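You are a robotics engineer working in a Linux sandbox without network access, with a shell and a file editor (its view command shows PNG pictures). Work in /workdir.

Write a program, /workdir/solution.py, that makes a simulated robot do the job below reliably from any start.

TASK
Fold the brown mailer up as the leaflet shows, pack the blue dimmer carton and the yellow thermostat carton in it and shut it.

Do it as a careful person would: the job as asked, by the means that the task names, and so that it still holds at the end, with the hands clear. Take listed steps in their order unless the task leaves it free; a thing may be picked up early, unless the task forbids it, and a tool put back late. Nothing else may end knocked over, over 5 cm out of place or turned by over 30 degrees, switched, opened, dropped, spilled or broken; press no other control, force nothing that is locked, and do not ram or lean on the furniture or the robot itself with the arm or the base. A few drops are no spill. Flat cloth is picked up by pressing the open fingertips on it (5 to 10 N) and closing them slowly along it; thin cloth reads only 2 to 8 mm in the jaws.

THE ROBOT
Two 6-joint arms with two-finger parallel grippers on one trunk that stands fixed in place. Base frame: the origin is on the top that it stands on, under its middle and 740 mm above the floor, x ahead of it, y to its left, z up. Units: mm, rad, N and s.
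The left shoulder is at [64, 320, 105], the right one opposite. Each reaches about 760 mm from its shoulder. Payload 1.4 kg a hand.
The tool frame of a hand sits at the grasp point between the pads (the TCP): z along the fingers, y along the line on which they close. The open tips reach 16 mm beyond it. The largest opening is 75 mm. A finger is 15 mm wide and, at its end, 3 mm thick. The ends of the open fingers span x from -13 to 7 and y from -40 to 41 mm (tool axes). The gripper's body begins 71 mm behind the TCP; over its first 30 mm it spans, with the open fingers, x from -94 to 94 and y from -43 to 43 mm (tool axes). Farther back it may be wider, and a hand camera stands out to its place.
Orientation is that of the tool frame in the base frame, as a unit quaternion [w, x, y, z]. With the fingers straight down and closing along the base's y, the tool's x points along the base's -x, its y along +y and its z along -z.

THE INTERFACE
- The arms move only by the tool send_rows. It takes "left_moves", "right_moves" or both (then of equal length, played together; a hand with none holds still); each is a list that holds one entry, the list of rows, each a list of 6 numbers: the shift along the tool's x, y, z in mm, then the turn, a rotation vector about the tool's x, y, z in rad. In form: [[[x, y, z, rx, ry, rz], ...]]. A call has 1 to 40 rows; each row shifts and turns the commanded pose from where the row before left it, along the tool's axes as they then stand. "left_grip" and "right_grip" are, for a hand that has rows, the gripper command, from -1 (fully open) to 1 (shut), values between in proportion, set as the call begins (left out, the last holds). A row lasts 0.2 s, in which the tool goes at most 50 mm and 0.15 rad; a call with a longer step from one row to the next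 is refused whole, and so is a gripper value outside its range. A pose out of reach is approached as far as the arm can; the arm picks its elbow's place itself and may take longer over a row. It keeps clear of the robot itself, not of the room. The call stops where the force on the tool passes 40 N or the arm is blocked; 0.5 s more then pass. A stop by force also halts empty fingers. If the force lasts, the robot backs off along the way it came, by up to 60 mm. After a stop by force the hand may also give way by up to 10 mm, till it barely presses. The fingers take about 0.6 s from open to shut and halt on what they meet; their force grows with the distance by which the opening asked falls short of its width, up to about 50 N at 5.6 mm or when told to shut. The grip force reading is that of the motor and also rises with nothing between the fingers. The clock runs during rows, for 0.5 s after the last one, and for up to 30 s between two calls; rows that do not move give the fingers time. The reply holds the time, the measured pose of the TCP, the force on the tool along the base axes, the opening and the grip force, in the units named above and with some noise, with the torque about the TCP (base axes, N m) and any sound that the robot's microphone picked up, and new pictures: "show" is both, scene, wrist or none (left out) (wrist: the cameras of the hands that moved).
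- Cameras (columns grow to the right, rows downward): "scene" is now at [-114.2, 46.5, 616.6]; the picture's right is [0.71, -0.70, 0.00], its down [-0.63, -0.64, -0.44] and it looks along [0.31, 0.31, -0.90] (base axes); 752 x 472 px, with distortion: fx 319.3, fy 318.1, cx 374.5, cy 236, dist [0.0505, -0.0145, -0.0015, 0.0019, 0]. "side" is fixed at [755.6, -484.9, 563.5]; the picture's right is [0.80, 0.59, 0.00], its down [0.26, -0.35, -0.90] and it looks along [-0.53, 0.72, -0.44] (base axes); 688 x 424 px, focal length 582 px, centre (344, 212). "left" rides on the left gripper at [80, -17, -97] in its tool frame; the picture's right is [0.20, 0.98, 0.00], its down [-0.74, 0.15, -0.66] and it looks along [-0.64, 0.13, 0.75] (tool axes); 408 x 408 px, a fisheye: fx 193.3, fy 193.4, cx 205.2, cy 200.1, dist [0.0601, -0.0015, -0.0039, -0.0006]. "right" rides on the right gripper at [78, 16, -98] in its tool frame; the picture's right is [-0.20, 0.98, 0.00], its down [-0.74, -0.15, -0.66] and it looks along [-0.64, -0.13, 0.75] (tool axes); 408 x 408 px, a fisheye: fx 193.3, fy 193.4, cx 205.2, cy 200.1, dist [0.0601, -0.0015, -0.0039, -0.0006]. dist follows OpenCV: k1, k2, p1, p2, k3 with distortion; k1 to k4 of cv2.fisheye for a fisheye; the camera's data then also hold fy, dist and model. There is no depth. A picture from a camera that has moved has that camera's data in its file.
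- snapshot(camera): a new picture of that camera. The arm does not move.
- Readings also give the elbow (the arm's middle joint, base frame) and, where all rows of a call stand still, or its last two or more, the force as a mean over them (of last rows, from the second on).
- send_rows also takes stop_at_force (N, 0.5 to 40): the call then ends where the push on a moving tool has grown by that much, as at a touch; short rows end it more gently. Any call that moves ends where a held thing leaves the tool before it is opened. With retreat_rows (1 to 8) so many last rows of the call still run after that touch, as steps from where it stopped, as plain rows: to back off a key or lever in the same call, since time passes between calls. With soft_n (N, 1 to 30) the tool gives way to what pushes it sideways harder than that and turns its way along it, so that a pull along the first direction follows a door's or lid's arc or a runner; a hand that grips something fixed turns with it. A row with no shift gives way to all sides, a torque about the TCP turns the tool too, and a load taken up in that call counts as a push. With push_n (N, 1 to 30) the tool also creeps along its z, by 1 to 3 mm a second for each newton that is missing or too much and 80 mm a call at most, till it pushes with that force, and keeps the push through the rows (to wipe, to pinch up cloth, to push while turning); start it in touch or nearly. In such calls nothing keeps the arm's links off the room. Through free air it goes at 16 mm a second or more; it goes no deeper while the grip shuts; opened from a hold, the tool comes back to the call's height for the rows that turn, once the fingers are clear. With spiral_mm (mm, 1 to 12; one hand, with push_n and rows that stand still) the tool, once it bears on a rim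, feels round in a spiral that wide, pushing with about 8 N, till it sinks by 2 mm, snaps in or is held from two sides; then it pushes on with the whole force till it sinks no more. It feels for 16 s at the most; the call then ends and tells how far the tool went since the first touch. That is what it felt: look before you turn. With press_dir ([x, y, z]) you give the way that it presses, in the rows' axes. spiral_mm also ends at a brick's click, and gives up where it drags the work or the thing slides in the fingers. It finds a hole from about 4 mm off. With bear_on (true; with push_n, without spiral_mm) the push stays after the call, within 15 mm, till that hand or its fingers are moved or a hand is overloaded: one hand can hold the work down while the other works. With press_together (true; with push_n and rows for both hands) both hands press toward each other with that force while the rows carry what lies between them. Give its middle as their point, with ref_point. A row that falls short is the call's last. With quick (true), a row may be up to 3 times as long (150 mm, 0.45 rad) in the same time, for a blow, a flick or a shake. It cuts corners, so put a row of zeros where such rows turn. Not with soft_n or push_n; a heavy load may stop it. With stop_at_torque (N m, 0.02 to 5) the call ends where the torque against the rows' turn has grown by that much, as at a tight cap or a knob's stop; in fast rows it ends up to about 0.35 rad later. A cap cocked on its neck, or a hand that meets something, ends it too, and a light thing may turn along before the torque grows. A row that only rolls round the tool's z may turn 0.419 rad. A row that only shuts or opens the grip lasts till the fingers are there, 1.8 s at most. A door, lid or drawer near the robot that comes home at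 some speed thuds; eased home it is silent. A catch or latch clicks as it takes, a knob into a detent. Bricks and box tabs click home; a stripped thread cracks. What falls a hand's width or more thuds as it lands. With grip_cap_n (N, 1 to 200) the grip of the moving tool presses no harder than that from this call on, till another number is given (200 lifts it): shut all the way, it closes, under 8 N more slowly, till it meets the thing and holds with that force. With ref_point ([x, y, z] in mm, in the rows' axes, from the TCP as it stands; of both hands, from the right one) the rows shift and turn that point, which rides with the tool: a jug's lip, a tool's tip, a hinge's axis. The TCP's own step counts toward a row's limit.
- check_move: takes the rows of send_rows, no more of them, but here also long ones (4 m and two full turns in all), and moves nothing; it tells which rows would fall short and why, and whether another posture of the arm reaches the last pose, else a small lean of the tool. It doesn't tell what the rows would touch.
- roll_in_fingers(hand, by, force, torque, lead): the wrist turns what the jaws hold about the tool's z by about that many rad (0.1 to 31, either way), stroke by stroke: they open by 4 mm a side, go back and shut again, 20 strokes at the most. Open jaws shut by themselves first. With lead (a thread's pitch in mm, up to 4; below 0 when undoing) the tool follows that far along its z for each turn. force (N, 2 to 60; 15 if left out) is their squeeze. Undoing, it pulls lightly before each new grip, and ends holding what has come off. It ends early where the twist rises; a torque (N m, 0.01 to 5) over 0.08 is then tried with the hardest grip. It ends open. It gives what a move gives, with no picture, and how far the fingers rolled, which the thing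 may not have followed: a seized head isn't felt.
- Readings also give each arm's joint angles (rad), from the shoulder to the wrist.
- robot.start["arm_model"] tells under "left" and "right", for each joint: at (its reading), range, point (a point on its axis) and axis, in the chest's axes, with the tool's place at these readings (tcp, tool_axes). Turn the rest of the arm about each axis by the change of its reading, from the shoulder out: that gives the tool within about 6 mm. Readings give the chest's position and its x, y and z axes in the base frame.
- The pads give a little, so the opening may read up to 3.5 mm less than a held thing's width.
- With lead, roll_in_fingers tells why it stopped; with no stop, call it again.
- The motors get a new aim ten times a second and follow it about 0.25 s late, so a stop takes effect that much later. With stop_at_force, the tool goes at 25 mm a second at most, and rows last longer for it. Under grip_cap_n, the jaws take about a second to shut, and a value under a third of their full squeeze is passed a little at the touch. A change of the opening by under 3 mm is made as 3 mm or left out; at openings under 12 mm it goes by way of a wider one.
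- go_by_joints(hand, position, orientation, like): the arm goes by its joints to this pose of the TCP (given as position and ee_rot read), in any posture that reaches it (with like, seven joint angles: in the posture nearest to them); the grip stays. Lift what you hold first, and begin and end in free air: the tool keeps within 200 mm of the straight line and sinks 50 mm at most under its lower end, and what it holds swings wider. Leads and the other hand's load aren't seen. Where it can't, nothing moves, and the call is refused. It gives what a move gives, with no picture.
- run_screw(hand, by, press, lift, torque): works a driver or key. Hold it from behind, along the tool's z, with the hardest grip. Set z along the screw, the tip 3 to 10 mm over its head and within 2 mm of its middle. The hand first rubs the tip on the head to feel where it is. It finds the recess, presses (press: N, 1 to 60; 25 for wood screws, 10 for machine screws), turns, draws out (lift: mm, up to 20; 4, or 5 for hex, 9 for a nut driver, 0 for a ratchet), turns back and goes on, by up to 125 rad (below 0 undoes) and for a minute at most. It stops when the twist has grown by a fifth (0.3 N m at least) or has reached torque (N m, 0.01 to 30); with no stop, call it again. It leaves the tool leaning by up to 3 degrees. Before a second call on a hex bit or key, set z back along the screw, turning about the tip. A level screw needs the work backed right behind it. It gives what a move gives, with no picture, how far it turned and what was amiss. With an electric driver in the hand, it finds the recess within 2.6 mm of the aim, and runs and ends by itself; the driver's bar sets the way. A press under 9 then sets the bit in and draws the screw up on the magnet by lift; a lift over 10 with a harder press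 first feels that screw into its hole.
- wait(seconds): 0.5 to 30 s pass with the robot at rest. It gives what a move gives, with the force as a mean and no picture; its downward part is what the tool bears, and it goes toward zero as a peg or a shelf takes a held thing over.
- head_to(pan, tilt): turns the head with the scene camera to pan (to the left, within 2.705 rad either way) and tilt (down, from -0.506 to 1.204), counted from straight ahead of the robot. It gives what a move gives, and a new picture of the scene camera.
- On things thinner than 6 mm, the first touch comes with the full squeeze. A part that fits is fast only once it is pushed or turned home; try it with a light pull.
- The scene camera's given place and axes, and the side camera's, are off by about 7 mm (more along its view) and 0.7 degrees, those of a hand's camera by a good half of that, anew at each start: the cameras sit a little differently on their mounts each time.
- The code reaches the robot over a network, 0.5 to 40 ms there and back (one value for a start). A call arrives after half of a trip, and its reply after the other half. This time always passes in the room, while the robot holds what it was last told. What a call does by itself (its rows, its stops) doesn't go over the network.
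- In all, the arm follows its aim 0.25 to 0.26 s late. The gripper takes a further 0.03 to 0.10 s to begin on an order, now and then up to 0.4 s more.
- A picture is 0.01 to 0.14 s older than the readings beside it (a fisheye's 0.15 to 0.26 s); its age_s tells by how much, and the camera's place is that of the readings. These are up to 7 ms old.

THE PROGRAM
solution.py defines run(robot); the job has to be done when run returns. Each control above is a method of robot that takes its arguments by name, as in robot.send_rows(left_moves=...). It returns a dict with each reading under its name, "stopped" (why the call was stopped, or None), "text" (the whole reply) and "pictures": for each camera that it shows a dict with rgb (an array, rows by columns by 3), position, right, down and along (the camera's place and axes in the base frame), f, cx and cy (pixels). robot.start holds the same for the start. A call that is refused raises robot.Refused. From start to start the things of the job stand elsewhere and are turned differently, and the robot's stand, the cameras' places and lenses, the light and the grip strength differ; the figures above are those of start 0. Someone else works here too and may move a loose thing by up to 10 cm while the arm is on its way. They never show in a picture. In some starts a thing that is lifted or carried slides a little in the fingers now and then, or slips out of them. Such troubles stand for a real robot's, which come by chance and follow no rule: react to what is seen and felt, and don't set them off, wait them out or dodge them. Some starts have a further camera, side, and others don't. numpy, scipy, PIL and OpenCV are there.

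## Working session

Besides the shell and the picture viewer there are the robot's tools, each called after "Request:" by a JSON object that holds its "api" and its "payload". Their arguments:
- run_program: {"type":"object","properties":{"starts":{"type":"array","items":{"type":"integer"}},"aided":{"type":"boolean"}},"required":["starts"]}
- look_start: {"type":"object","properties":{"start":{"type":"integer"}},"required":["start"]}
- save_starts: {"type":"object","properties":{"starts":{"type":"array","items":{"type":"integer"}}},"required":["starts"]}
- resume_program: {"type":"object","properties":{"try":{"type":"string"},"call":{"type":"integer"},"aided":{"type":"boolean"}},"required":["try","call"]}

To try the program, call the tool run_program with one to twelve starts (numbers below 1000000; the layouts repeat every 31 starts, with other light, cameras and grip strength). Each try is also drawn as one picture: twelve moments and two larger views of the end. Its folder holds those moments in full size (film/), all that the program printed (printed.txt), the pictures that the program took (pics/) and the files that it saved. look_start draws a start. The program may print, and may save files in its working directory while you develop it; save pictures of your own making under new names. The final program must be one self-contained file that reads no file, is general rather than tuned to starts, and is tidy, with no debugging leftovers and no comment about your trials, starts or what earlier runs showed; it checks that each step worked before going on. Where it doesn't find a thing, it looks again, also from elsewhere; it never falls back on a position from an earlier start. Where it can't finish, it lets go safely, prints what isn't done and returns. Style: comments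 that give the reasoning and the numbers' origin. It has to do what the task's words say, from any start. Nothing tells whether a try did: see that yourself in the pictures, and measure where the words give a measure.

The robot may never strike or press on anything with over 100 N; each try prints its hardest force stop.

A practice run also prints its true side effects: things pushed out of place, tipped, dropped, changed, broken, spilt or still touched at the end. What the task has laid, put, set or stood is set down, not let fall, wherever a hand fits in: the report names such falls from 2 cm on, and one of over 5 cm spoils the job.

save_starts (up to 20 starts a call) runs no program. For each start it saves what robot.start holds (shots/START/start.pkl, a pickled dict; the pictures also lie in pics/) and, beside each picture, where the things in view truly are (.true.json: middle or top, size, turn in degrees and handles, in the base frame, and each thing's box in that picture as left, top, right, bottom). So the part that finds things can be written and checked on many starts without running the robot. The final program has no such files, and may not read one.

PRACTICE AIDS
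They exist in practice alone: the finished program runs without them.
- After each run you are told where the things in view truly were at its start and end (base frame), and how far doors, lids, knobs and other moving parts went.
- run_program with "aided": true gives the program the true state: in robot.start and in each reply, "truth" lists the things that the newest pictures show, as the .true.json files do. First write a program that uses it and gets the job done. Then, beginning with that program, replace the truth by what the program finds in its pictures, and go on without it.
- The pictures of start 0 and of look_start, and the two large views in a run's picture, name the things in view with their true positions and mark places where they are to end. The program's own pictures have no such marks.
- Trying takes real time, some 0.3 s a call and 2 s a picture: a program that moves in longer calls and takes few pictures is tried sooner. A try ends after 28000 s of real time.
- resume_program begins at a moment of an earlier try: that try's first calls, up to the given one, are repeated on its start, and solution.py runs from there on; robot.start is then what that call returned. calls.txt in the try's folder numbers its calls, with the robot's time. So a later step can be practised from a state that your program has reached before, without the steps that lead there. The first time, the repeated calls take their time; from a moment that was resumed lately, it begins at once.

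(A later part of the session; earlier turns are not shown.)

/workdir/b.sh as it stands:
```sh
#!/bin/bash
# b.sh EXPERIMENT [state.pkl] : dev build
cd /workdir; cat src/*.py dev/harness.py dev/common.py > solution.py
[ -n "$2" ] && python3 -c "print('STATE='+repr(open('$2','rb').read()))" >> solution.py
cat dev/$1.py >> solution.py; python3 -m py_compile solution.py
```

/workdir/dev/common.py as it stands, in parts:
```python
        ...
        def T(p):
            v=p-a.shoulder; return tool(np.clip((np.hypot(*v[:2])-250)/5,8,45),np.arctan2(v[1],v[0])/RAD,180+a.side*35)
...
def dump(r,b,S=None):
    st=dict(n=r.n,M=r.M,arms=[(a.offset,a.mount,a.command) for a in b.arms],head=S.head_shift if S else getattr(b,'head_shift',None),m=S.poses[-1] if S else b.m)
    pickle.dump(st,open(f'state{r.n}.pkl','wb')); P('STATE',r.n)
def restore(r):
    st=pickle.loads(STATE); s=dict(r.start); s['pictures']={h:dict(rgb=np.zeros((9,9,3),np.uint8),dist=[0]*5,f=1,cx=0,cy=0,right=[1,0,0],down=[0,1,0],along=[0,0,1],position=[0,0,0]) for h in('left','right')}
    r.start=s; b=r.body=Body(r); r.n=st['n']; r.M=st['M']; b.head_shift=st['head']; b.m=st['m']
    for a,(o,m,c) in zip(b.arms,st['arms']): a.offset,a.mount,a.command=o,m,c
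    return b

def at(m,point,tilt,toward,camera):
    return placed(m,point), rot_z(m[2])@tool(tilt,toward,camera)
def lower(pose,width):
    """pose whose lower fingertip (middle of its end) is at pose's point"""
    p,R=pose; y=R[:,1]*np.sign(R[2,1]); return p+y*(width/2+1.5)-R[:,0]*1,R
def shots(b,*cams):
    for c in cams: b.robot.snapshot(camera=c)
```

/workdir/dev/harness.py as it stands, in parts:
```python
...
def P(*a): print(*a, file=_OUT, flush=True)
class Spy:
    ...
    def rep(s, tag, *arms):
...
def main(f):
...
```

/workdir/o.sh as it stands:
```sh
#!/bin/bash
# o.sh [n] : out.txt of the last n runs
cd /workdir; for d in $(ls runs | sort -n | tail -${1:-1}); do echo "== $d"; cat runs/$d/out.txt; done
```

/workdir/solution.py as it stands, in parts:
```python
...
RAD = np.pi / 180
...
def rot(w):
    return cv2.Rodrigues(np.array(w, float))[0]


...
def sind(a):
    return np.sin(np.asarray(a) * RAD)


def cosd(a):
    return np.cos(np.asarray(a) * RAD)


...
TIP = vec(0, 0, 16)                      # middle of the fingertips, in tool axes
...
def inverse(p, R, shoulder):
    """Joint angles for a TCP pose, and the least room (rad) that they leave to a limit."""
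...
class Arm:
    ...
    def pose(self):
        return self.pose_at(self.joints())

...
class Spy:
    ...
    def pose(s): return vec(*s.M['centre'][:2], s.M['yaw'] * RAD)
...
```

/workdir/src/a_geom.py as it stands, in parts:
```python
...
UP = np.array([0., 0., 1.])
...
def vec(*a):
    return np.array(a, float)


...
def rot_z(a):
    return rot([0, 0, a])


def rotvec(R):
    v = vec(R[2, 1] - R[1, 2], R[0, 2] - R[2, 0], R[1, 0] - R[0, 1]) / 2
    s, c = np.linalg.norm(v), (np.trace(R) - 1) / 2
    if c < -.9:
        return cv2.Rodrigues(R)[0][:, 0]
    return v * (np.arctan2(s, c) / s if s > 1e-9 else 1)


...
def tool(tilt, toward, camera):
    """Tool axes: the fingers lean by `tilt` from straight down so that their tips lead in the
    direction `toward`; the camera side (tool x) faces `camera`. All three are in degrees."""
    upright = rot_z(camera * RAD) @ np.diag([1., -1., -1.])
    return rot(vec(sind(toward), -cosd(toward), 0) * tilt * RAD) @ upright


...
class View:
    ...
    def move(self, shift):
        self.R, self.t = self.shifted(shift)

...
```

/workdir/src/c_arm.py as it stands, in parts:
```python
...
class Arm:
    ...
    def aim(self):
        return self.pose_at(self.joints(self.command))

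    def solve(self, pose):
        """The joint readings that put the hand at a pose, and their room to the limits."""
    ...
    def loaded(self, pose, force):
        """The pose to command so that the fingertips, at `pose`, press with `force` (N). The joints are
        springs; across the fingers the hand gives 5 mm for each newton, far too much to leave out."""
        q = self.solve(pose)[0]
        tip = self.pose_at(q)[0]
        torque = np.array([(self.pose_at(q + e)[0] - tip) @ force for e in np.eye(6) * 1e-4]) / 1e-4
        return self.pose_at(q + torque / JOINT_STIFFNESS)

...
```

Request:
{"api": "resume_program", "payload": {"try": "017_start8", "call": 80, "aided": true}}

```text
start 8: the program ran to its end; ended at 172 s after 20 calls; force stops 0; side effects: spares box is still touched; picture: runs/019_start8/film.png
truly, at the start (base frame, mm): brown mailer middle [219.0, 135.0, 2.0], turned 94.0 degrees; blue dimmer carton middle [252.0, 468.0, 19.0], turned 48.0 degrees; brown mailer inside top [215.0, 135.0, 3.0], turned 94.0 degrees; yellow thermostat carton middle [185.0, 528.0, 17.0], turned 48.0 degrees; order board middle [220.0, 497.0, 4.0], turned 48.0 degrees; brown mailer left inner wall middle [233.0, -59.0, 2.0], turned to 0.0 degrees (shut 90.0, open 0.0); brown mailer left wall top middle [230.0, -25.0, 2.0], turned to 0.0 degrees (shut 90.0, open 0.0); brown mailer left front ear middle [316.0, 25.0, 2.0], turned to -0.0 degrees (shut 90.0, open 0.0); brown mailer left outer wall middle [228.0, 10.0, 2.0], turned to -0.0 degrees (shut 90.0, open 0.0); brown mailer right inner wall middle [205.0, 328.0, 2.0], turned to 0.0 degrees (shut 90.0, open 0.0); brown mailer right wall top middle [207.0, 294.0, 2.0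], turned to 0.0 degrees (shut 90.0, open 0.0); brown mailer left back ear middle [138.0, 12.0, 2.0], turned to 0.0 degrees (shut 90.0, open 0.0); brown mailer right back ear middle [122.0, 244.0, 2.0], turned to 0.0 degrees (shut 90.0, open 0.0); brown mailer right outer wall middle [210.0, 259.0, 2.0], turned to -0.0 degrees (shut 90.0, open 0.0)
truly, at the end (base frame, mm): brown mailer middle [235.0, -3.0, 2.0], turned 175.0 degrees; blue dimmer carton middle [252.0, 468.0, 19.0], turned 48.0 degrees; brown mailer inside top [235.0, -7.0, 3.0], turned 175.0 degrees; yellow thermostat carton middle [185.0, 528.0, 17.0], turned 48.0 degrees; brown mailer front wall middle [243.0, 86.0, 2.0], turned to 0.0 degrees (shut 90.0, open 0.0); brown mailer lid middle [220.0, -182.0, 2.0], turned to 0.3 degrees (shut 90.0, open 0.0); brown mailer tuck flap middle [212.0, -267.0, 2.0], turned to 0.1 degrees (shut 90.0, open 0.0); brown mailer left front ear middle [358.0, 76.0, 2.0], turned to 0.1 degrees (shut 90.0, open 0.0); brown mailer right front ear middle [127.0, 95.0, 2.0], turned to 0.2 degrees (shut 90.0, open 0.0); brown mailer back wall middle [227.0, -94.0, 2.0], turned to -0.0 degrees (shut 90.0, open 0.0); brown mailer left outer wall middle [359.0, -14.0, 2.0], turned to 0.0 degrees (shut 90.0, open 0.0); brown mailer right outer wall middle [110.0, 7.0, 2.0], turned to 0.0 degrees (shut 90.0, open 0.0); brown mailer left lid wing middle [325.0, -192.0, 2.0], turned to 0.3 degrees (shut 90.0, open 0.0); brown mailer right lid wing middle [115.0, -174.0, 2.0], turned to 0.2 degrees (shut 90.0, open 0.0); brown mailer left wall top middle [394.0, -17.0, 2.0], turned to 0.2 degrees (shut 90.0, open 0.0); brown mailer right wall top middle [76.0, 10.0, 2.0],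 turned to 0.0 degrees (shut 90.0, open 0.0)
truly, parts that move: brown mailer left inner wall turns from 90 (shut) to 0 (open) degrees: 0 at the start, 0 to 0 on the way, 0 at the end; brown mailer left wall top turns from 90 (shut) to 0 (open) degrees: 0 at the start, 0 to 0.2 on the way, 0.2 at the end; brown mailer left front ear turns from 90 (shut) to 0 (open) degrees: -0 at the start, -0 to 0.1 on the way, 0.1 at the end; brown mailer left outer wall turns from 90 (shut) to 0 (open) degrees: -0 at the start, -0 to -0 on the way, 0 at the end; brown mailer right inner wall turns from 90 (shut) to 0 (open) degrees: 0 at the start, 0 to 0 on the way, 0 at the end; brown mailer right wall top turns from 90 (shut) to 0 (open) degrees: 0 at the start, 0 to 0 on the way, 0 at the end; brown mailer left back ear turns from 90 (shut) to 0 (open) degrees: 0 at the start, 0 to 0.3 on the way, 0.3 at the end; brown mailer right back ear turns from 90 (shut) to 0 (open) degrees: 0 at the start, 0 to 0.2 on the way, 0.2 at the end
```

```bash
cd /workdir && ./o.sh; CROP=250,150,560,424 python3 dev/sheet.py L side 1 999 300 1500
```

```text
== 019_start8
85 hold: r [ -4.7 266.    7.4] e[-0.4 -1.2  1.6] F[-0.2  0.4  0.7] w75 | M[235.0, -3.0] 175.0 t0 
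88 push: r [ -3.4 255.1   6.5] e[ 1.  19.4 -4.2] F[0.4 6.8 0.7] w75 | M[235.0, -3.0] 175.0 t0 
92 30: r [ -5.1 238.   36.5] e[-0.6  3.6 -2.4] F[ 0.1  0.8 -1.1] w75 | M[235.0, -3.0] 175.0 t0 
96 50: r [ -4.8 227.7  50. ] e[-0.1 -0.1 -1.6] F[ 0.   0.6 -1.3] w75 | M[235.0, -3.0] 175.0 t0 
100 70: r [ -4.3 214.2  58.6] e[-0.2 -1.  -1.8] F[ 0.   0.9 -1.4] w75 | M[235.0, -3.0] 175.0 t0 
STATE 100
calls 100 t 172.2 cpu 0
3
```

View /workdir/tmp/s.png

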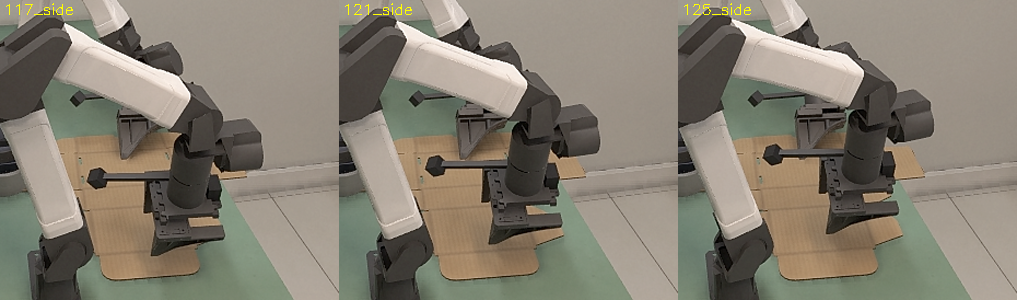

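```bash
cd /workdir && cat > dev/x5.py <<'E'
def ex(r):
    b=restore(r); L,R=b.arms; m=b.m; W=rot_z(m[2])
    def look(t,*c): 
        shots(b,'scene',*c); r.rep(t,R)
    hold=at(m,[0,-25,5],50,90,0)
    b.move({L:(hold[0]+40*UP,hold[1]),R:lower(at(m,[0,303,40],15,-90,0),75)},swing=True,grip={L:0,R:75})
    b.move({L:hold,R:lower(at(m,[0,303,2],15,-90,0),75)},step=5)
    b.move({L:L.loaded(hold,W@vec(0,4,-22))},step=8); r.rep('hold',R)
    for z in (-2,-5,-8,-11,-14,-9):
        b.move({R:lower(at(m,[0,303,z],15,-90,0),75)},rest=2); r.rep(f'z{z}',R)
    for y,z in ((285,-9),(270,-7),(262,-5),(262,0),(262,5),(262,10),(262,15),(260,20),(257,27),(252,35),(245,45)):
        b.move({R:lower(at(m,[0,y,z],15,-90,0),75)},rest=1,step=8); look(f'y{y} z{z}','right')
    dump(r,b)
run=main(ex)
E
./b.sh x5 runs/017_start8/state80.pkl
```

```text
(no output)
```

Request:
{"api": "resume_program", "payload": {"try": "017_start8", "call": 80, "aided": true}}

```text
start 8: the program ran to its end; ended at 179 s after 42 calls; force stops 0; side effects: spares box is still touched; spares box flap is still touched; picture: runs/020_start8/film.png
truly, at the start (base frame, mm): brown mailer middle [219.0, 135.0, 2.0], turned 94.0 degrees; blue dimmer carton middle [252.0, 468.0, 19.0], turned 48.0 degrees; brown mailer inside top [215.0, 135.0, 3.0], turned 94.0 degrees; yellow thermostat carton middle [185.0, 528.0, 17.0], turned 48.0 degrees; order board middle [220.0, 497.0, 4.0], turned 48.0 degrees; brown mailer left inner wall middle [233.0, -59.0, 2.0], turned to 0.0 degrees (shut 90.0, open 0.0); brown mailer left wall top middle [230.0, -25.0, 2.0], turned to 0.0 degrees (shut 90.0, open 0.0); brown mailer left front ear middle [316.0, 25.0, 2.0], turned to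 -0.0 degrees (shut 90.0, open 0.0); brown mailer left outer wall middle [228.0, 10.0, 2.0], turned to -0.0 degrees (shut 90.0, open 0.0); brown mailer right inner wall middle [205.0, 328.0, 2.0], turned to 0.0 degrees (shut 90.0, open 0.0); brown mailer right wall top middle [207.0, 294.0, 2.0], turned to 0.0 degrees (shut 90.0, open 0.0); brown mailer left back ear middle [138.0, 12.0, 2.0], turned to 0.0 degrees (shut 90.0, open 0.0); brown mailer right back ear middle [122.0, 244.0, 2.0], turned to 0.0 degrees (shut 90.0, open 0.0); brown mailer right outer wall middle [210.0, 259.0, 2.0], turned to -0.0 degrees (shut 90.0, open 0.0)
truly, at the end (base frame, mm): brown mailer middle [235.0, -3.0, 2.0], turned 175.0 degrees; blue dimmer carton middle [252.0, 468.0, 19.0], turned 48.0 degrees; brown mailer inside top [234.0, -7.0, 3.0], turned 175.0 degrees; yellow thermostat carton middle [185.0, 528.0, 17.0], turned 48.0 degrees; brown mailer tuck flap middle [213.0, -263.0, 41.0], turned to 4.0 degrees (shut 90.0, open 0.0); brown mailer front wall middle [243.0, 87.0, 2.0], turned to 0.0 degrees (shut 90.0, open 0.0); brown mailer lid middle [220.0, -180.0, 19.0], turned to 9.6 degrees (shut 90.0, open 0.0); brown mailer left front ear middle [358.0, 76.0, 2.0], turned to 0.1 degrees (shut 90.0, open 0.0); brown mailer right front ear middle [127.0, 95.0, 2.0], turned to 0.2 degrees (shut 90.0, open 0.0); brown mailer back wall middle [227.0, -94.0, 4.0], turned to 3.8 degrees (shut 90.0, open 0.0); brown mailer left outer wall middle [359.0, -14.0, 2.0], turned to 0.0 degrees (shut 90.0, open 0.0); brown mailer right outer wall middle [110.0, 7.0, 2.0], turned to 0.0 degrees (shut 90.0, open 0.0); brown mailer left lid wing middle [325.0, -190.0, 19.0], turned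 to 0.3 degrees (shut 90.0, open 0.0); brown mailer right lid wing middle [115.0, -172.0, 19.0], turned to 0.2 degrees (shut 90.0, open 0.0); brown mailer left wall top middle [394.0, -17.0, 2.0], turned to 0.2 degrees (shut 90.0, open 0.0); brown mailer right wall top middle [76.0, 10.0, 2.0], turned to -0.0 degrees (shut 90.0, open 0.0)
truly, parts that move: brown mailer left inner wall turns from 90 (shut) to 0 (open) degrees: 0 at the start, 0 to 0 on the way, 0 at the end; brown mailer left wall top turns from 90 (shut) to 0 (open) degrees: 0 at the start, 0 to 0.2 on the way, 0.2 at the end; brown mailer left front ear turns from 90 (shut) to 0 (open) degrees: -0 at the start, -0 to 0.1 on the way, 0.1 at the end; brown mailer left outer wall turns from 90 (shut) to 0 (open) degrees: -0 at the start, -0 to -0 on the way, 0 at the end; brown mailer right inner wall turns from 90 (shut) to 0 (open) degrees: 0 at the start, 0 to 0 on the way, 0 at the end; brown mailer right wall top turns from 90 (shut) to 0 (open) degrees: 0 at the start, 0 to 0 on the way, -0 at the end; brown mailer left back ear turns from 90 (shut) to 0 (open) degrees: 0 at the start, 0 to 0.3 on the way, 0.3 at the end; brown mailer right back ear turns from 90 (shut) to 0 (open) degrees: 0 at the start, 0 to 0.2 on the way, 0.2 at the end
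```

```bash
cd /workdir && ./o.sh; python3 dev/sheet.py L right 100 999 250 1500
```

```text
== 020_start8
83 hold: r [ -4.4 264.6  13.1] e[-0.8  0.9  1. ] F[-0.3 -0.9  1.8] w75 | M[235.0, -3.0] 175.0 t0 
84 z-2: r [ -4.3 264.6   9.3] e[-0.7  0.9  1.2] F[-0.2  0.3  1.7] w75 | M[235.0, -3.0] 175.0 t0 
85 z-5: r [ -4.  264.9   6.2] e[-0.4  1.3  1.1] F[ 0.1 -1.   1.8] w75 | M[235.0, -3.0] 175.0 t0 
86 z-8: r [ -4.1 264.6   5.8] e[-0.5  1.   3.7] F[-0.5  0.3  5.7] w75 | M[235.0, -3.0] 175.0 t0 
87 z-11: r [ -4.1 264.6   5.6] e[-0.5  1.   6.5] F[-0.1 -0.3  9. ] w75 | M[235.0, -3.0] 175.0 t0 
88 z-14: r [ -4.1 264.5   5.5] e[-0.5  0.9  9.4] F[ 0.   0.9 11.1] w75 | M[235.0, -3.0] 175.0 t0 
89 z-9: r [ -4.1 264.4   5.7] e[-0.5  0.8  4.6] F[-0.   0.8  4.9] w75 | M[235.0, -3.0] 175.0 t0 
92 y285 z-9: r [ -4.1 260.5   3.2] e[-0.5 14.8  2.1] F[-1.5  3.8  6. ] w75 | M[235.0, -3.0] 175.0 t0 
95 y270 z-7: r [ -3.9 254.2   1.6] e[-0.4 23.5 -1.5] F[-0.9  7.   4.3] w75 | M[235.0, -3.0] 175.0 t0 
98 y262 z-5: r [ -3.6 253.4   0.1] e[-0.1 30.7 -5. ] F[-0.9  8.8  1.1] w75 | M[235.0, -3.0] 175.0 t0 
101 y262 z0: r [ -3.3 253.3   2. ] e[ 0.2 30.6 -8.1] F[-1.1  9.1 -2.5] w75 | M[235.0, -3.0] 175.0 t0 
104 y262 z5: r [ -3.4 253.3   6.1] e[ 0.1 30.6 -9. ] F[-0.9  8.3 -2.1] w75 | M[235.0, -3.0] 175.0 t0 
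107 y262 z10: r [ -3.6 253.3  10.8] e[-0.2 30.6 -9.3] F[-0.1  7.3 -1.3] w75 | M[235.0, -3.0] 175.0 t0 l=2
110 y262 z15: r [ -3.5 253.   16.9] e[-0.  30.3 -8.2] F[ 0.5  6.2 -0.9] w75 | M[235.0, -3.0] 175.0 t0 bw=2 l=3
113 y260 z20: r [ -3.5 252.2  21.8] e[ 0.  31.5 -8.3] F[ 0.   8.6 -1. ] w75 | M[235.0, -3.0] 175.0 t0 bw=2 l=4
116 y257 z27: r [ -3.3 251.5  28.4] e[ 0.1 33.8 -8.7] F[-1.3  8.3 -0.6] w75 | M[235.0, -3.0] 175.0 t0 bw=3 l=5
119 y252 z35: r [ -3.2 249.7  36.4] e[ 0.2 37.  -8.7] F[-0.3 10.4 -0.5] w75 | M[235.0, -3.0] 175.0 t0 bw=4 l=7 tf=2
122 y245 z45: r [ -3.3 247.   45.8] e[ 0.1 41.3 -9.3] F[-2.  10.9 -0.5] w75 | M[235.0, -3.0] 175.0 t0 bw=4 l=10 tf=4
STATE 122
calls 122 t 179.3 cpu 0
11
```

View /workdir/tmp/s.png

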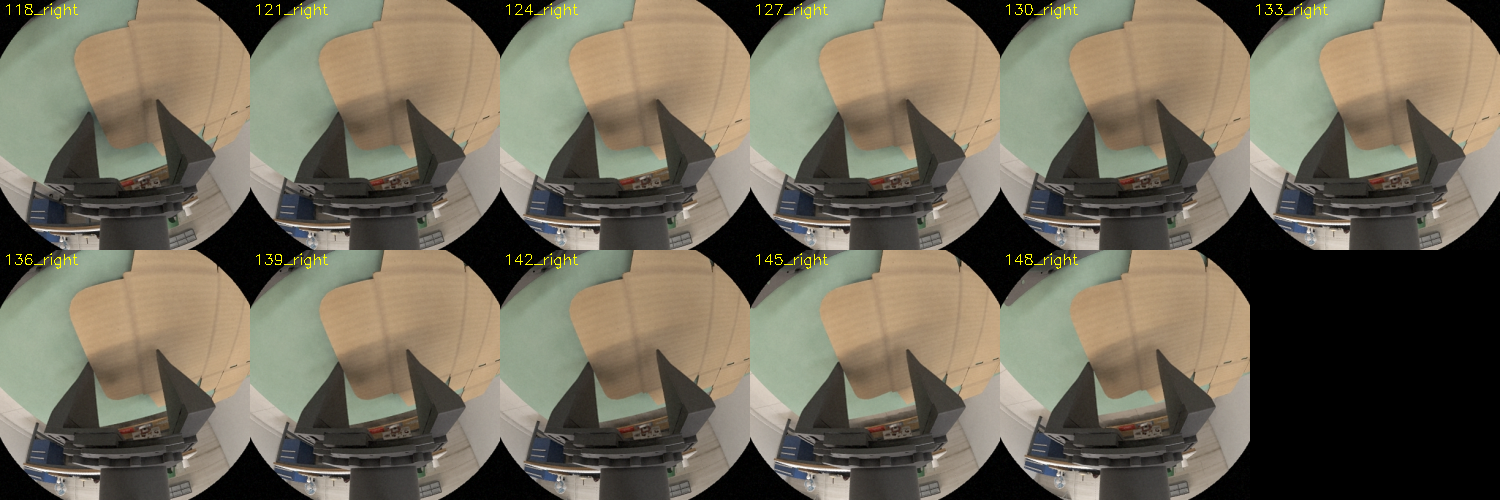

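```bash
cd /workdir
cat > tmp/reach.py <<'E'
import sys; sys.path.insert(0,'/workdir')
import os; os.chdir('/workdir/tmp')
from solution import *
def room(side,pose):
    p,R=pose; return inverse(p-R@TIP,R,vec(60,-300*side,105))[1]/RAD
def pit(pose,a): return pose[0],pose[1]@rot([0,-a*RAD,0])
def rmap(fs,xs,ys,yaws):
    for yaw in yaws:
        print('yaw',yaw,'y',ys)
        for x in xs:
            print(' x',x,[' '.join('%d'%min(room(s,p) for s,p in f(vec(x,y,yaw*RAD))) for f in fs) for y in ys])
if __name__=='__main__':
    def swing(P_):
        def f(m):
            o=[(1,pit(at(m,[0,300,0],15,-90,0),P_)),(1,pit(at(m,[0,255,100],40,-90,0),P_))]
            return o+[(1,pit(at(m,[0,59+210*cosd(a),210*sind(a)],90-a,-90,0),P_)) for a in (55,70,85)]
        return f
    def push(m): return [(1,pit(at(m,[0,y,z],t,-90,0),15)) for y,z,t in ((230,20,40),(160,10,40),(85,44,40),(59,50,35),(20,30,25))]
    def hold(m): return [(-1,at(m,[0,-25,5],50,90,0))]
    rmap([swing(20),swing(30),push,hold],(200,240,280),(-120,-60,0,60),(160,180,200))
E
python3 tmp/reach.py
```

```text
yaw 160 y (-120, -60, 0, 60)
 x 200 ['-23 -31 14 46', '-14 -51 8 43', '-26 -31 0 39', '-22 -60 0 38']
 x 240 ['-7 -8 16 44', '-4 -10 8 41', '-3 -20 5 39', '-5 -6 6 38']
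 x 280 ['3 7 19 42', '1 4 11 40', '0 1 8 38', '-4 -3 8 38']
yaw 180 y (-120, -60, 0, 60)
 x 200 ['-6 -5 20 39', '2 6 18 29', '3 6 13 22', '1 5 13 19']
 x 240 ['1 6 25 46', '5 11 24 37', '5 11 20 31', '2 8 19 28']
 x 280 ['7 16 28 54', '8 16 31 45', '6 14 27 40', '3 11 27 38']
yaw 200 y (-120, -60, 0, 60)
 x 200 ['-4 1 17 29', '6 14 27 18', '8 17 35 9', '7 17 35 4']
 x 240 ['-1 6 17 34', '8 19 27 24', '9 20 38 15', '7 19 44 11']
 x 280 ['0 9 15 40', '9 21 25 30', '9 21 36 23', '6 20 46 19']
```

```bash
cd /workdir && cat >> dev/common.py <<'E'
def pit(pose,a): return pose[0],pose[1]@rot([0,-a*RAD,0])
def touch(r,b,arm,pose,also={},depth=9):
    b.move({arm:(pose[0]+6*UP,pose[1]),**also},step=12,rest=0)
    for d in (depth,depth+6,depth+12):
        b.move({arm:(pose[0]-d*UP,pose[1])},step=5,rest=2)
        if arm.pose()[0][2]-arm.aim()[0][2]>4: break
    e=arm.pose()[0][2]-pose[0][2]; P('touch',arm.name,round(e,1),arm.force); arm.offset[8]-=e
E
cat > dev/x5.py <<'E'
def ex(r):
    b=restore(r); L,R=b.arms; m=b.m; W=rot_z(m[2])
    def look(t,*c): 
        shots(b,'scene',*c); r.rep(t,R)
    hold=at(m,[0,-25,5],50,90,0)
    def fing(p,t): return lower(pit(at(m,vec(*p)+2*UP,t,-90,0),25),36)
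    b.move({L:(hold[0]+40*UP,hold[1]),R:fing([0,303,40],15)},swing=True,grip={L:0,R:36})
    touch(r,b,R,fing([0,303,0],15),{L:hold})
    b.move({L:L.loaded(hold,W@vec(0,4,-22)),R:R.loaded(fing([0,303,0],15),-4*UP)},step=8)
    def arc(a,rho): return vec(0,59+rho*cosd(a),rho*sind(a))
    def edge(a,rho,t,f,down=0): return R.loaded(fing(arc(a,rho),t),-W@arc(a,1)*f+W@vec(0,59,0)*f-UP*down)
    b.move({R:edge(0,232.5,15,9,5)},step=6); look('push')
    b.move({R:[edge(2,232.5,15,9),edge(12,231,17,7)]},step=12); look('12')
    b.move({R:[edge(22,229,25,5)]},step=15); look('22','right')
    b.move({R:[edge(28,226,42,3)]},step=15); look('28','right','side')
    b.move({R:[edge(28,205,48,0)]},step=15); look('in','right','side')
    def held(a,t,rho=212): return pit(at(m,arc(a,rho),t,-90,0),25)
    b.move({R:held(32,48,205)},grip={R:0},rest=4); look('grip','right','side'); dump(r,b)
    for a in (45,60,75,85):
        b.move({R:held(a,90-a)},step=15); look(f'swing{a}','side')
    dump(r,b)
    b.move({R:held(70,20,210)}); b.move({R:[]},grip={R:40},rest=3); look('open','side')
run=main(ex)
E
./b.sh x5 runs/017_start8/state80.pkl;  N=3 python3 tmp/dry.py 8 235 -3 175
```

```text
119 open: r [-164.6   18.   217.4] e[-162.5 -111.2   20.1] F[-0.2  0.2  0.2] w40 | M[235.0, -3.0] 175.0 t0 
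calls 119 t 0.0 cpu 0
```

Request:
{"api": "resume_program", "payload": {"try": "017_start8", "call": 80, "aided": true}}

```text
start 8: the program ran to its end; ended at 172 s after 31 calls; force stops 1, the hardest at 40 N; side effects: none; picture: runs/021_start8/film.png
truly, at the start (base frame, mm): brown mailer middle [219.0, 135.0, 2.0], turned 94.0 degrees; blue dimmer carton middle [252.0, 468.0, 19.0], turned 48.0 degrees; brown mailer inside top [215.0, 135.0, 3.0], turned 94.0 degrees; yellow thermostat carton middle [185.0, 528.0, 17.0], turned 48.0 degrees; order board middle [220.0, 497.0, 4.0], turned 48.0 degrees; brown mailer left inner wall middle [233.0, -59.0, 2.0], turned to 0.0 degrees (shut 90.0, open 0.0); brown mailer left wall top middle [230.0, -25.0, 2.0], turned to 0.0 degrees (shut 90.0, open 0.0); brown mailer left front ear middle [316.0, 25.0, 2.0], turned to -0.0 degrees (shut 90.0, open 0.0); brown mailer left outer wall middle [228.0, 10.0, 2.0], turned to -0.0 degrees (shut 90.0, open 0.0); brown mailer right inner wall middle [205.0, 328.0, 2.0], turned to 0.0 degrees (shut 90.0, open 0.0); brown mailer right wall top middle [207.0, 294.0, 2.0], turned to 0.0 degrees (shut 90.0, open 0.0); brown mailer left back ear middle [138.0, 12.0, 2.0], turned to 0.0 degrees (shut 90.0, open 0.0); brown mailer right back ear middle [122.0, 244.0, 2.0], turned to 0.0 degrees (shut 90.0, open 0.0); brown mailer right outer wall middle [210.0, 259.0, 2.0], turned to -0.0 degrees (shut 90.0, open 0.0)
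truly, at the end (base frame, mm): brown mailer middle [235.0, -3.0, 2.0], turned 175.0 degrees; blue dimmer carton middle [252.0, 468.0, 19.0], turned 48.0 degrees; brown mailer inside top [235.0, -7.0, 3.0], turned 175.0 degrees; yellow thermostat carton middle [185.0, 528.0, 17.0], turned 48.0 degrees; brown mailer front wall middle [243.0, 87.0, 2.0], turned to 0.0 degrees (shut 90.0, open 0.0); brown mailer left front ear middle [358.0, 76.0, 2.0], turned to 0.1 degrees (shut 90.0, open 0.0); brown mailer right front ear middle [127.0, 95.0, 2.0], turned to 0.2 degrees (shut 90.0, open 0.0); brown mailer left outer wall middle [359.0, -14.0, 2.0], turned to 0.0 degrees (shut 90.0, open 0.0); brown mailer left wall top middle [394.0, -17.0, 2.0], turned to 0.2 degrees (shut 90.0, open 0.0); brown mailer right outer wall middle [110.0, 7.0, 2.0], turned to 0.1 degrees (shut 90.0, open 0.0); brown mailer left inner wall middle [428.0, -20.0, 2.0], turned to 0.0 degrees (shut 90.0, open 0.0); brown mailer right wall top middle [76.0, 10.0, 2.0], turned to 0.0 degrees (shut 90.0, open 0.0); brown mailer back wall middle [227.0, -94.0, 2.0], turned to -0.0 degrees (shut 90.0, open 0.0); brown mailer left back ear middle [343.0, -102.0, 2.0], turned to 0.3 degrees (shut 90.0, open 0.0); brown mailer right inner wall middle [41.0, 13.0, 2.0], turned to 0.0 degrees (shut 90.0, open 0.0); brown mailer right back ear middle [112.0, -82.0, 2.0], turned to 0.2 degrees (shut 90.0, open 0.0)
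truly, parts that move: brown mailer left inner wall turns from 90 (shut) to 0 (open) degrees: 0 at the start, 0 to 0 on the way, 0 at the end; brown mailer left wall top turns from 90 (shut) to 0 (open) degrees: 0 at the start, 0 to 0.2 on the way, 0.2 at the end; brown mailer left front ear turns from 90 (shut) to 0 (open) degrees: -0 at the start, -0 to 0.1 on the way, 0.1 at the end; brown mailer left outer wall turns from 90 (shut) to 0 (open) degrees: -0 at the start, -0 to -0 on the way, 0 at the end; brown mailer right inner wall turns from 90 (shut) to 0 (open) degrees: 0 at the start, 0 to 0 on the way, 0 at the end; brown mailer right wall top turns from 90 (shut) to 0 (open) degrees: 0 at the start, 0 to 0 on the way, 0 at the end; brown mailer left back ear turns from 90 (shut) to 0 (open) degrees: 0 at the start, 0 to 0.3 on the way, 0.3 at the end; brown mailer right back ear turns from 90 (shut) to 0 (open) degrees: 0 at the start, 0 to 0.2 on the way, 0.2 at the end
EXC the right hand cannot reach [ 227. -115.  205.]
```

```bash
cd /workdir && ./o.sh; CROP=250,100,560,424 python3 dev/sheet.py L side,right 100 999 280 1500
```

```text
== 021_start8
  !! call 81 : right hand out of reach, approached as far as the arm can: row 11 (row 11: the arm would meet the robot's body; short by 6.0 mm and 0.017 rad)
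  !! call 82 : right hand out of reach, approached as far as the arm can: row 1 (row 1: the arm would meet the robot's body; short by 5.0 mm and 0.017 rad)
  !! call 83 : right hand out of reach, approached as far as the arm can: row 1 (row 1: the arm would meet the robot's body; short by 5.0 mm and 0.017 rad)
  !! call 84 : right hand out of reach, approached as far as the arm can: row 1 (row 1: the arm would meet the robot's body; short by 5.0 mm and 0.017 rad)
  !! call 85 : right hand out of reach, approached as far as the arm can: row 1 (row 1: the arm would meet the robot's body; short by 5.0 mm and 0.017 rad)
touch right 71.8 [ 0.3 -1.   0.8]
  !! call 86 : stopped in row 16 (left hand): the force on the tool passed its limit at 40 N (the readings are from after the stop); the commanded pose is now the measured one
  !! call 87 : right hand out of reach, approached as far as the arm can: row 1 (row 1: the arm would meet the robot's body; short by 6.0 mm and 0.017 rad)
88 push: r [-17.5 337.6   7.5] e[0. 0. 0.] F[-0.8 -0.8 -0.3] w36 | M[235.0, -3.0] 175.0 t0 
  !! call 89 : right hand out of reach, approached as far as the arm can: row 1 (row 1: the arm would meet the robot's body; short by 11.0 mm and 0.035 rad)
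90 12: r [-17.5 337.6   7.5] e[0. 0. 0.] F[ 0.1  0.7 -0.3] w36 | M[235.0, -3.0] 175.0 t0 
93 22: r [  4.2 239.6  96.5] e[-0.9  0.8 -1.6] F[-0.1  1.6 -0.9] w36 | M[235.0, -3.0] 175.0 t0 
97 28: r [  0.4 236.9 121.7] e[-0.8 -0.4 -1. ] F[ 0.2 -0.6 -1. ] w36 | M[235.0, -3.0] 175.0 t0 
101 in: r [ -2.8 225.9 113.8] e[0.6 0.2 0.8] F[-1.4  1.5  2.4] w36 | M[235.0, -3.0] 175.0 t0 
105 grip: r [ -2.7 231.1 109.1] e[-0.3 -0.1  0.4] F[-0.8 -2.3  0.2] w0 | M[235.0, -3.0] 175.0 t0 
STATE 105
108 swing45: r [ -1.2 206.5 149. ] e[ 1.2 -0.7 -0.9] F[ 0.6  1.4 -1. ] w0 | M[235.0, -3.0] 175.0 t0 
111 swing60: r [ -2.6 163.4 182.5] e[-0.4 -0.  -1.1] F[-0.6  0.7 -2.4] w0 | M[235.0, -3.0] 175.0 t0 
Traceback (most recent call last):
  File "solution.py", line 577, in run
    try: f(spy)
         ~^^^^^
  File "solution.py", line 669, in ex
    b.move({R:held(a,90-a)},step=15); look(f'swing{a}','side')
    ~~~~~~^^^^^^^^^^^^^^^^^^^^^^^^^^
  File "solution.py", line 431, in move
    raise Trouble(f'the {arm.name} hand cannot reach {b.round()}')
<run_path>.Trouble: the right hand cannot reach [ 227. -115.  205.]

calls 111 t 171.8 cpu 0
9
```

View /workdir/tmp/s.png

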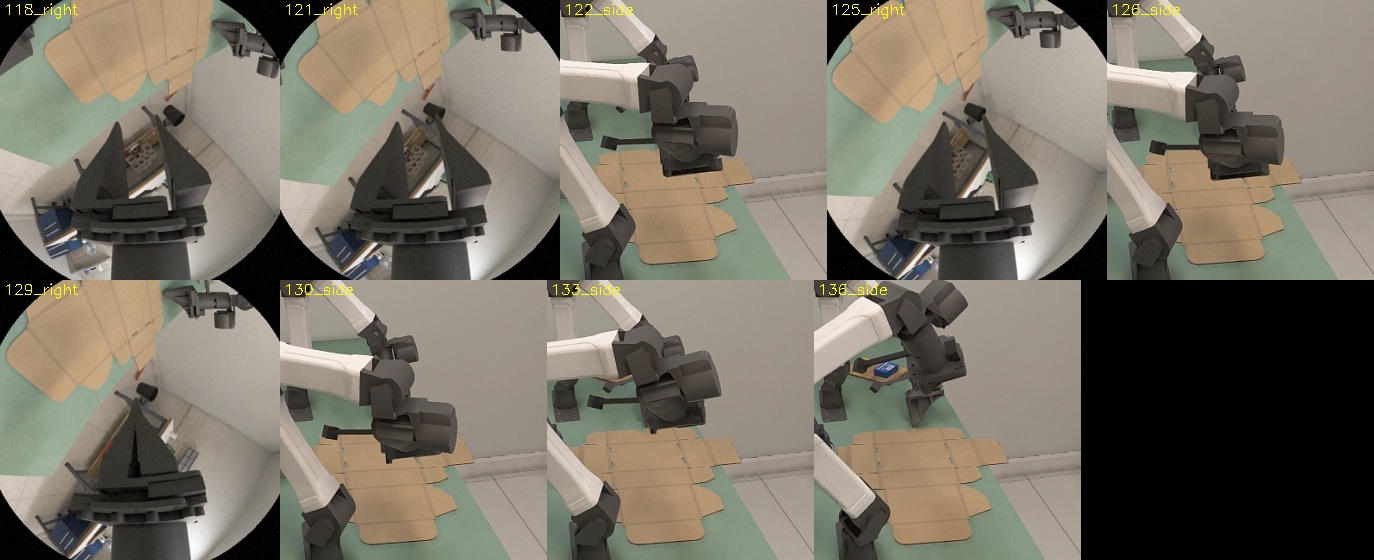

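```bash
cd /workdir && cat > dev/x6.py <<'E'
def rows_for(arm,poses):
    p0,R0=arm.command; rows=[]
    for pose in poses:
        p,R=pose[0]-pose[1]@TIP,pose[1]
        rows.append(np.r_[R0.T@(p-p0),rotvec(R0.T@R)].round(6).tolist()); p0,R0=p,R
    return rows
def ex(r):
    b=restore(r); L,R=b.arms
    for a in b.arms: a.offset=a.offset*0
    ps=[(vec(x,-300,60),tool(25,0,180)) for x in (300,260,240,220,200,180,160,200,240,300)]
    x=r._r.check_move(right_moves=[rows_for(R,ps)]); P({k:v for k,v in x.items()})
    ps=[(vec(230,y,100),tool(10,90,180)) for y in (-300,-100,0,100,200,250,300,350)]
    b.move({L:(vec(230,100,60),tool(10,-90,180))},swing=True)
    x=r._r.check_move(right_moves=[rows_for(R,ps)]); P(x['text'])
    x=r._r.check_move(right_moves=[rows_for(R,ps[:4])],left_moves=[rows_for(L,[(vec(230,y,60),tool(10,-90,180)) for y in (100,150,200,200)])]); P(x['text'])
run=main(ex)
E
./b.sh x6 runs/017_start8/state80.pkl
```

```text
(no output)
```

Request:
{"api": "resume_program", "payload": {"try": "017_start8", "call": 80}}

```text
start 8: the program ran to its end; ended at 155 s after 4 calls; force stops 0; side effects: none; picture: runs/022_start8/film.png
truly, at the start (base frame, mm): brown mailer middle [219.0, 135.0, 2.0], turned 94.0 degrees; blue dimmer carton middle [252.0, 468.0, 19.0], turned 48.0 degrees; brown mailer inside top [215.0, 135.0, 3.0], turned 94.0 degrees; yellow thermostat carton middle [185.0, 528.0, 17.0], turned 48.0 degrees; order board middle [220.0, 497.0, 4.0], turned 48.0 degrees; brown mailer left inner wall middle [233.0, -59.0, 2.0], turned to 0.0 degrees (shut 90.0, open 0.0); brown mailer left wall top middle [230.0, -25.0, 2.0], turned to 0.0 degrees (shut 90.0, open 0.0); brown mailer left front ear middle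 [316.0, 25.0, 2.0], turned to -0.0 degrees (shut 90.0, open 0.0); brown mailer left outer wall middle [228.0, 10.0, 2.0], turned to -0.0 degrees (shut 90.0, open 0.0); brown mailer right inner wall middle [205.0, 328.0, 2.0], turned to 0.0 degrees (shut 90.0, open 0.0); brown mailer right wall top middle [207.0, 294.0, 2.0], turned to 0.0 degrees (shut 90.0, open 0.0); brown mailer left back ear middle [138.0, 12.0, 2.0], turned to 0.0 degrees (shut 90.0, open 0.0); brown mailer right back ear middle [122.0, 244.0, 2.0], turned to 0.0 degrees (shut 90.0, open 0.0); brown mailer right outer wall middle [210.0, 259.0, 2.0], turned to -0.0 degrees (shut 90.0, open 0.0)
truly, at the end (base frame, mm): brown mailer middle [235.0, -3.0, 2.0], turned 175.0 degrees; blue dimmer carton middle [252.0, 468.0, 19.0], turned 48.0 degrees; brown mailer inside top [235.0, -7.0, 3.0], turned 175.0 degrees; yellow thermostat carton middle [185.0, 528.0, 17.0], turned 48.0 degrees; brown mailer front wall middle [243.0, 87.0, 2.0], turned to 0.0 degrees (shut 90.0, open 0.0); brown mailer right front ear middle [127.0, 95.0, 2.0], turned to 0.2 degrees (shut 90.0, open 0.0); brown mailer left front ear middle [358.0, 76.0, 2.0], turned to 0.1 degrees (shut 90.0, open 0.0); brown mailer right outer wall middle [110.0, 7.0, 2.0], turned to 0.1 degrees (shut 90.0, open 0.0); brown mailer right wall top middle [76.0, 10.0, 2.0], turned to 0.0 degrees (shut 90.0, open 0.0); brown mailer left outer wall middle [359.0, -14.0, 2.0], turned to 0.0 degrees (shut 90.0, open 0.0); brown mailer tuck flap middle [212.0, -267.0, 2.0], turned to 0.5 degrees (shut 90.0, open 0.0); brown mailer back wall middle [227.0, -94.0, 2.0], turned to -0.0 degrees (shut 90.0, open 0.0); brown mailer right inner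 wall middle [41.0, 13.0, 2.0], turned to 0.0 degrees (shut 90.0, open 0.0); brown mailer left wall top middle [394.0, -17.0, 2.0], turned to 0.2 degrees (shut 90.0, open 0.0); brown mailer right back ear middle [112.0, -82.0, 2.0], turned to 0.2 degrees (shut 90.0, open 0.0); brown mailer left back ear middle [343.0, -102.0, 2.0], turned to 0.3 degrees (shut 90.0, open 0.0)
truly, parts that move: brown mailer left inner wall turns from 90 (shut) to 0 (open) degrees: 0 at the start, 0 to 0 on the way, 0 at the end; brown mailer left wall top turns from 90 (shut) to 0 (open) degrees: 0 at the start, 0 to 0.2 on the way, 0.2 at the end; brown mailer left front ear turns from 90 (shut) to 0 (open) degrees: -0 at the start, -0 to 0.1 on the way, 0.1 at the end; brown mailer left outer wall turns from 90 (shut) to 0 (open) degrees: -0 at the start, -0 to -0 on the way, 0 at the end; brown mailer right inner wall turns from 90 (shut) to 0 (open) degrees: 0 at the start, 0 to 0 on the way, 0 at the end; brown mailer right wall top turns from 90 (shut) to 0 (open) degrees: 0 at the start, 0 to 0 on the way, 0 at the end; brown mailer left back ear turns from 90 (shut) to 0 (open) degrees: 0 at the start, 0 to 0.3 on the way, 0.3 at the end; brown mailer right back ear turns from 90 (shut) to 0 (open) degrees: 0 at the start, 0 to 0.2 on the way, 0.2 at the end
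```

```bash
cd /workdir && ./o.sh
```

```text
== 022_start8
{'stopped': None, 'text': "right hand would fall short: row 2, 3, 4, 5, 6, 7, 8, 9 (row 2: the arm would meet the robot's body; short by 4.0 mm and 0.0 rad; another posture of the arm reaches the last pose)", 'right hand would fall short': "row 2, 3, 4, 5, 6, 7, 8, 9 (row 2: the arm would meet the robot's body; short by 4.0 mm and 0.0 rad; another posture of the arm reaches the last pose)", 'pictures': {}}
right hand would fall short: row 4, 5, 6, 7, 8 (row 4: the arm would meet the other arm; short by 97.0 mm and 0.0 rad; no clear posture reaches the last pose from here)
every row is in reach
calls 81 t 154.9 cpu 0
```

```bash
cd /workdir && cat > dev/x6.py <<'E'
import re
def rows_for(arm,poses):
    p0,R0=arm.command; rows=[]
    for pose in poses:
        p,R=pose[0]-pose[1]@TIP,pose[1]
        rows.append(np.r_[R0.T@(p-p0),rotvec(R0.T@R)].round(6).tolist()); p0,R0=p,R
    return rows
def ex(r):
    b=restore(r); L,R=b.arms; g=np.random.default_rng(1); U=g.uniform; data=[]
    for a in b.arms: a.offset=a.offset*0
    def ok(a,ps): return min(a.solve(p)[1] for p in ps)>.03
    def probe(kind,T,p0,p1,other):
        ps=[(p0+(p1-p0)*u,T) for u in np.linspace(0,1,38)]
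        n=38
        for i,p in enumerate(ps):
            if R.solve(p)[1]<.03: n=i;break
        if n<15: return 0
        x=r._r.check_move(right_moves=[rows_for(R,ps[:n])])['text']
        mm=re.search(r'\(row (\d+): ([^;]*);',x)
        data.append((kind,ps[:n],other,int(mm[1])-1 if mm else None,mm[2] if mm else '',R.opening,L.opening)); return 1
    b.move({R:(vec(330,-200,70),tool(15,0,180))},swing=True)
    for kind,c in (('own',vec(60,-300,0)),('mast',vec(0,0,0))):
        k=0
        while k<130:
            az=U(-50,70) if kind=='own' else U(-80,60); d=vec(cosd(az),sind(az),0); z=U(0,170)
            k+=probe(kind,tool(U(0,58),U(-120,120),U(70,290)),c+d*(340 if kind=='own' else 270)+z*UP,c+d*(130 if kind=='own' else 60)+z*UP,L.aim())
    for j in range(14):
        b.move({R:(vec(330,-250,70),tool(15,0,180))},swing=True,grip={R:75*(j%2)})
        while True:
            o=(vec(U(230,300),U(-20,40),U(10,80)),tool(U(0,55),U(-150,-20),U(110,260)))
            if ok(L,[o]): break
        b.move({L:o},swing=True,grip={L:75*(j//2%2)},rest=3); k=0
        while k<25:
            az=U(-150,-30); d=vec(cosd(az),sind(az),0); p=o[0]+vec(U(-50,50),U(-20,40),U(-20,60))
            k+=probe('other',tool(U(0,55),U(10,170),U(100,250)),p+d*190,p-d*20,L.pose())
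    pickle.dump(data,open('probe.pkl','wb'))
run=main(ex)
E
./b.sh x6 runs/017_start8/state80.pkl
```

```text
(no output)
```

Request:
{"api": "resume_program", "payload": {"try": "017_start8", "call": 80}}

```text
start 8: the program ran to its end; ended at 227 s after 639 calls; force stops 0; side effects: none; picture: runs/023_start8/film.png
truly, at the start (base frame, mm): brown mailer middle [219.0, 135.0, 2.0], turned 94.0 degrees; blue dimmer carton middle [252.0, 468.0, 19.0], turned 48.0 degrees; brown mailer inside top [215.0, 135.0, 3.0], turned 94.0 degrees; yellow thermostat carton middle [185.0, 528.0, 17.0], turned 48.0 degrees; order board middle [220.0, 497.0, 4.0], turned 48.0 degrees; brown mailer left inner wall middle [233.0, -59.0, 2.0], turned to 0.0 degrees (shut 90.0, open 0.0); brown mailer left wall top middle [230.0, -25.0, 2.0], turned to 0.0 degrees (shut 90.0, open 0.0); brown mailer left front ear middle [316.0, 25.0, 2.0], turned to -0.0 degrees (shut 90.0, open 0.0); brown mailer left outer wall middle [228.0, 10.0, 2.0], turned to -0.0 degrees (shut 90.0, open 0.0); brown mailer right inner wall middle [205.0, 328.0, 2.0], turned to 0.0 degrees (shut 90.0, open 0.0); brown mailer right wall top middle [207.0, 294.0, 2.0], turned to 0.0 degrees (shut 90.0, open 0.0); brown mailer left back ear middle [138.0, 12.0, 2.0], turned to 0.0 degrees (shut 90.0, open 0.0); brown mailer right back ear middle [122.0, 244.0, 2.0], turned to 0.0 degrees (shut 90.0, open 0.0); brown mailer right outer wall middle [210.0, 259.0, 2.0], turned to -0.0 degrees (shut 90.0, open 0.0)
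truly, at the end (base frame, mm): brown mailer middle [232.0, 2.0, 2.0], turned 177.0 degrees; blue dimmer carton middle [252.0, 468.0, 19.0], turned 48.0 degrees; brown mailer inside top [231.0, -2.0, 3.0], turned 177.0 degrees; yellow thermostat carton middle [185.0, 528.0, 17.0], turned 48.0 degrees; brown mailer left outer wall middle [356.0, -4.0, 2.0], turned to 0.0 degrees (shut 90.0, open 0.0); brown mailer left wall top middle [391.0, -5.0, 2.0], turned to 0.3 degrees (shut 90.0, open 0.0); brown mailer left front ear middle [352.0, 86.0, 2.0], turned to 0.0 degrees (shut 90.0, open 0.0); brown mailer left lid wing middle [329.0, -183.0, 2.0], turned to 0.3 degrees (shut 90.0, open 0.0); brown mailer left back ear middle [344.0, -93.0, 2.0], turned to 0.3 degrees (shut 90.0, open 0.0); brown mailer front wall middle [236.0, 92.0, 2.0], turned to 0.1 degrees (shut 90.0, open 0.0); brown mailer back wall middle [228.0, -89.0, 2.0], turned to 0.0 degrees (shut 90.0, open 0.0); brown mailer left inner wall middle [426.0, -7.0, 2.0], turned to 0.0 degrees (shut 90.0, open 0.0); brown mailer tuck flap middle [220.0, -263.0, 2.0], turned to 0.5 degrees (shut 90.0, open 0.0); brown mailer lid middle [224.0, -178.0, 2.0], turned to -0.0 degrees (shut 90.0, open 0.0); brown mailer right outer wall middle [107.0, 7.0, 2.0], turned to 0.0 degrees (shut 90.0, open 0.0); brown mailer right front ear middle [120.0, 96.0, 2.0], turned to 0.2 degrees (shut 90.0, open 0.0)
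truly, parts that move: brown mailer left inner wall turns from 90 (shut) to 0 (open) degrees: 0 at the start, 0 to 0 on the way, 0 at the end; brown mailer left wall top turns from 90 (shut) to 0 (open) degrees: 0 at the start, 0 to 0.3 on the way, 0.3 at the end; brown mailer left front ear turns from 90 (shut) to 0 (open) degrees: -0 at the start, -0 to 0.1 on the way, 0 at the end; brown mailer left outer wall turns from 90 (shut) to 0 (open) degrees: -0 at the start, -0 to -0 on the way, 0 at the end; brown mailer right inner wall turns from 90 (shut) to 0 (open) degrees: 0 at the start, 0 to 0 on the way, 0 at the end; brown mailer right wall top turns from 90 (shut) to 0 (open) degrees: 0 at the start, 0 to 0 on the way, 0 at the end; brown mailer left back ear turns from 90 (shut) to 0 (open) degrees: 0 at the start, 0 to 0.3 on the way, 0.3 at the end; brown mailer right back ear turns from 90 (shut) to 0 (open) degrees: 0 at the start, 0 to 0.2 on the way, 0.2 at the end
```

```bash
cd /workdir && ./o.sh; python3 - <<'E'
import pickle,collections,glob
d=pickle.load(open(glob.glob('runs/023*/probe.pkl')[0],'rb'))
print(collections.Counter((x[0],x[4],x[3]==0) for x in d))
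E
```

```text
== 023_start8
calls 109 t 226.4 cpu 6
Counter({('other', 'the arm would meet the other arm', False): 185, ('other', '', False): 141, ('own', '', False): 87, ('mast', "the arm would meet the robot's body", False): 66, ('mast', '', False): 49, ('own', "the arm would meet the robot's body", False): 43, ('other', "the arm would meet the robot's body", True): 20, ('mast', "the arm would meet the robot's body", True): 15, ('other', 'the arm would meet the other arm', True): 3, ('other', "the arm would meet the robot's body", False): 1})
```

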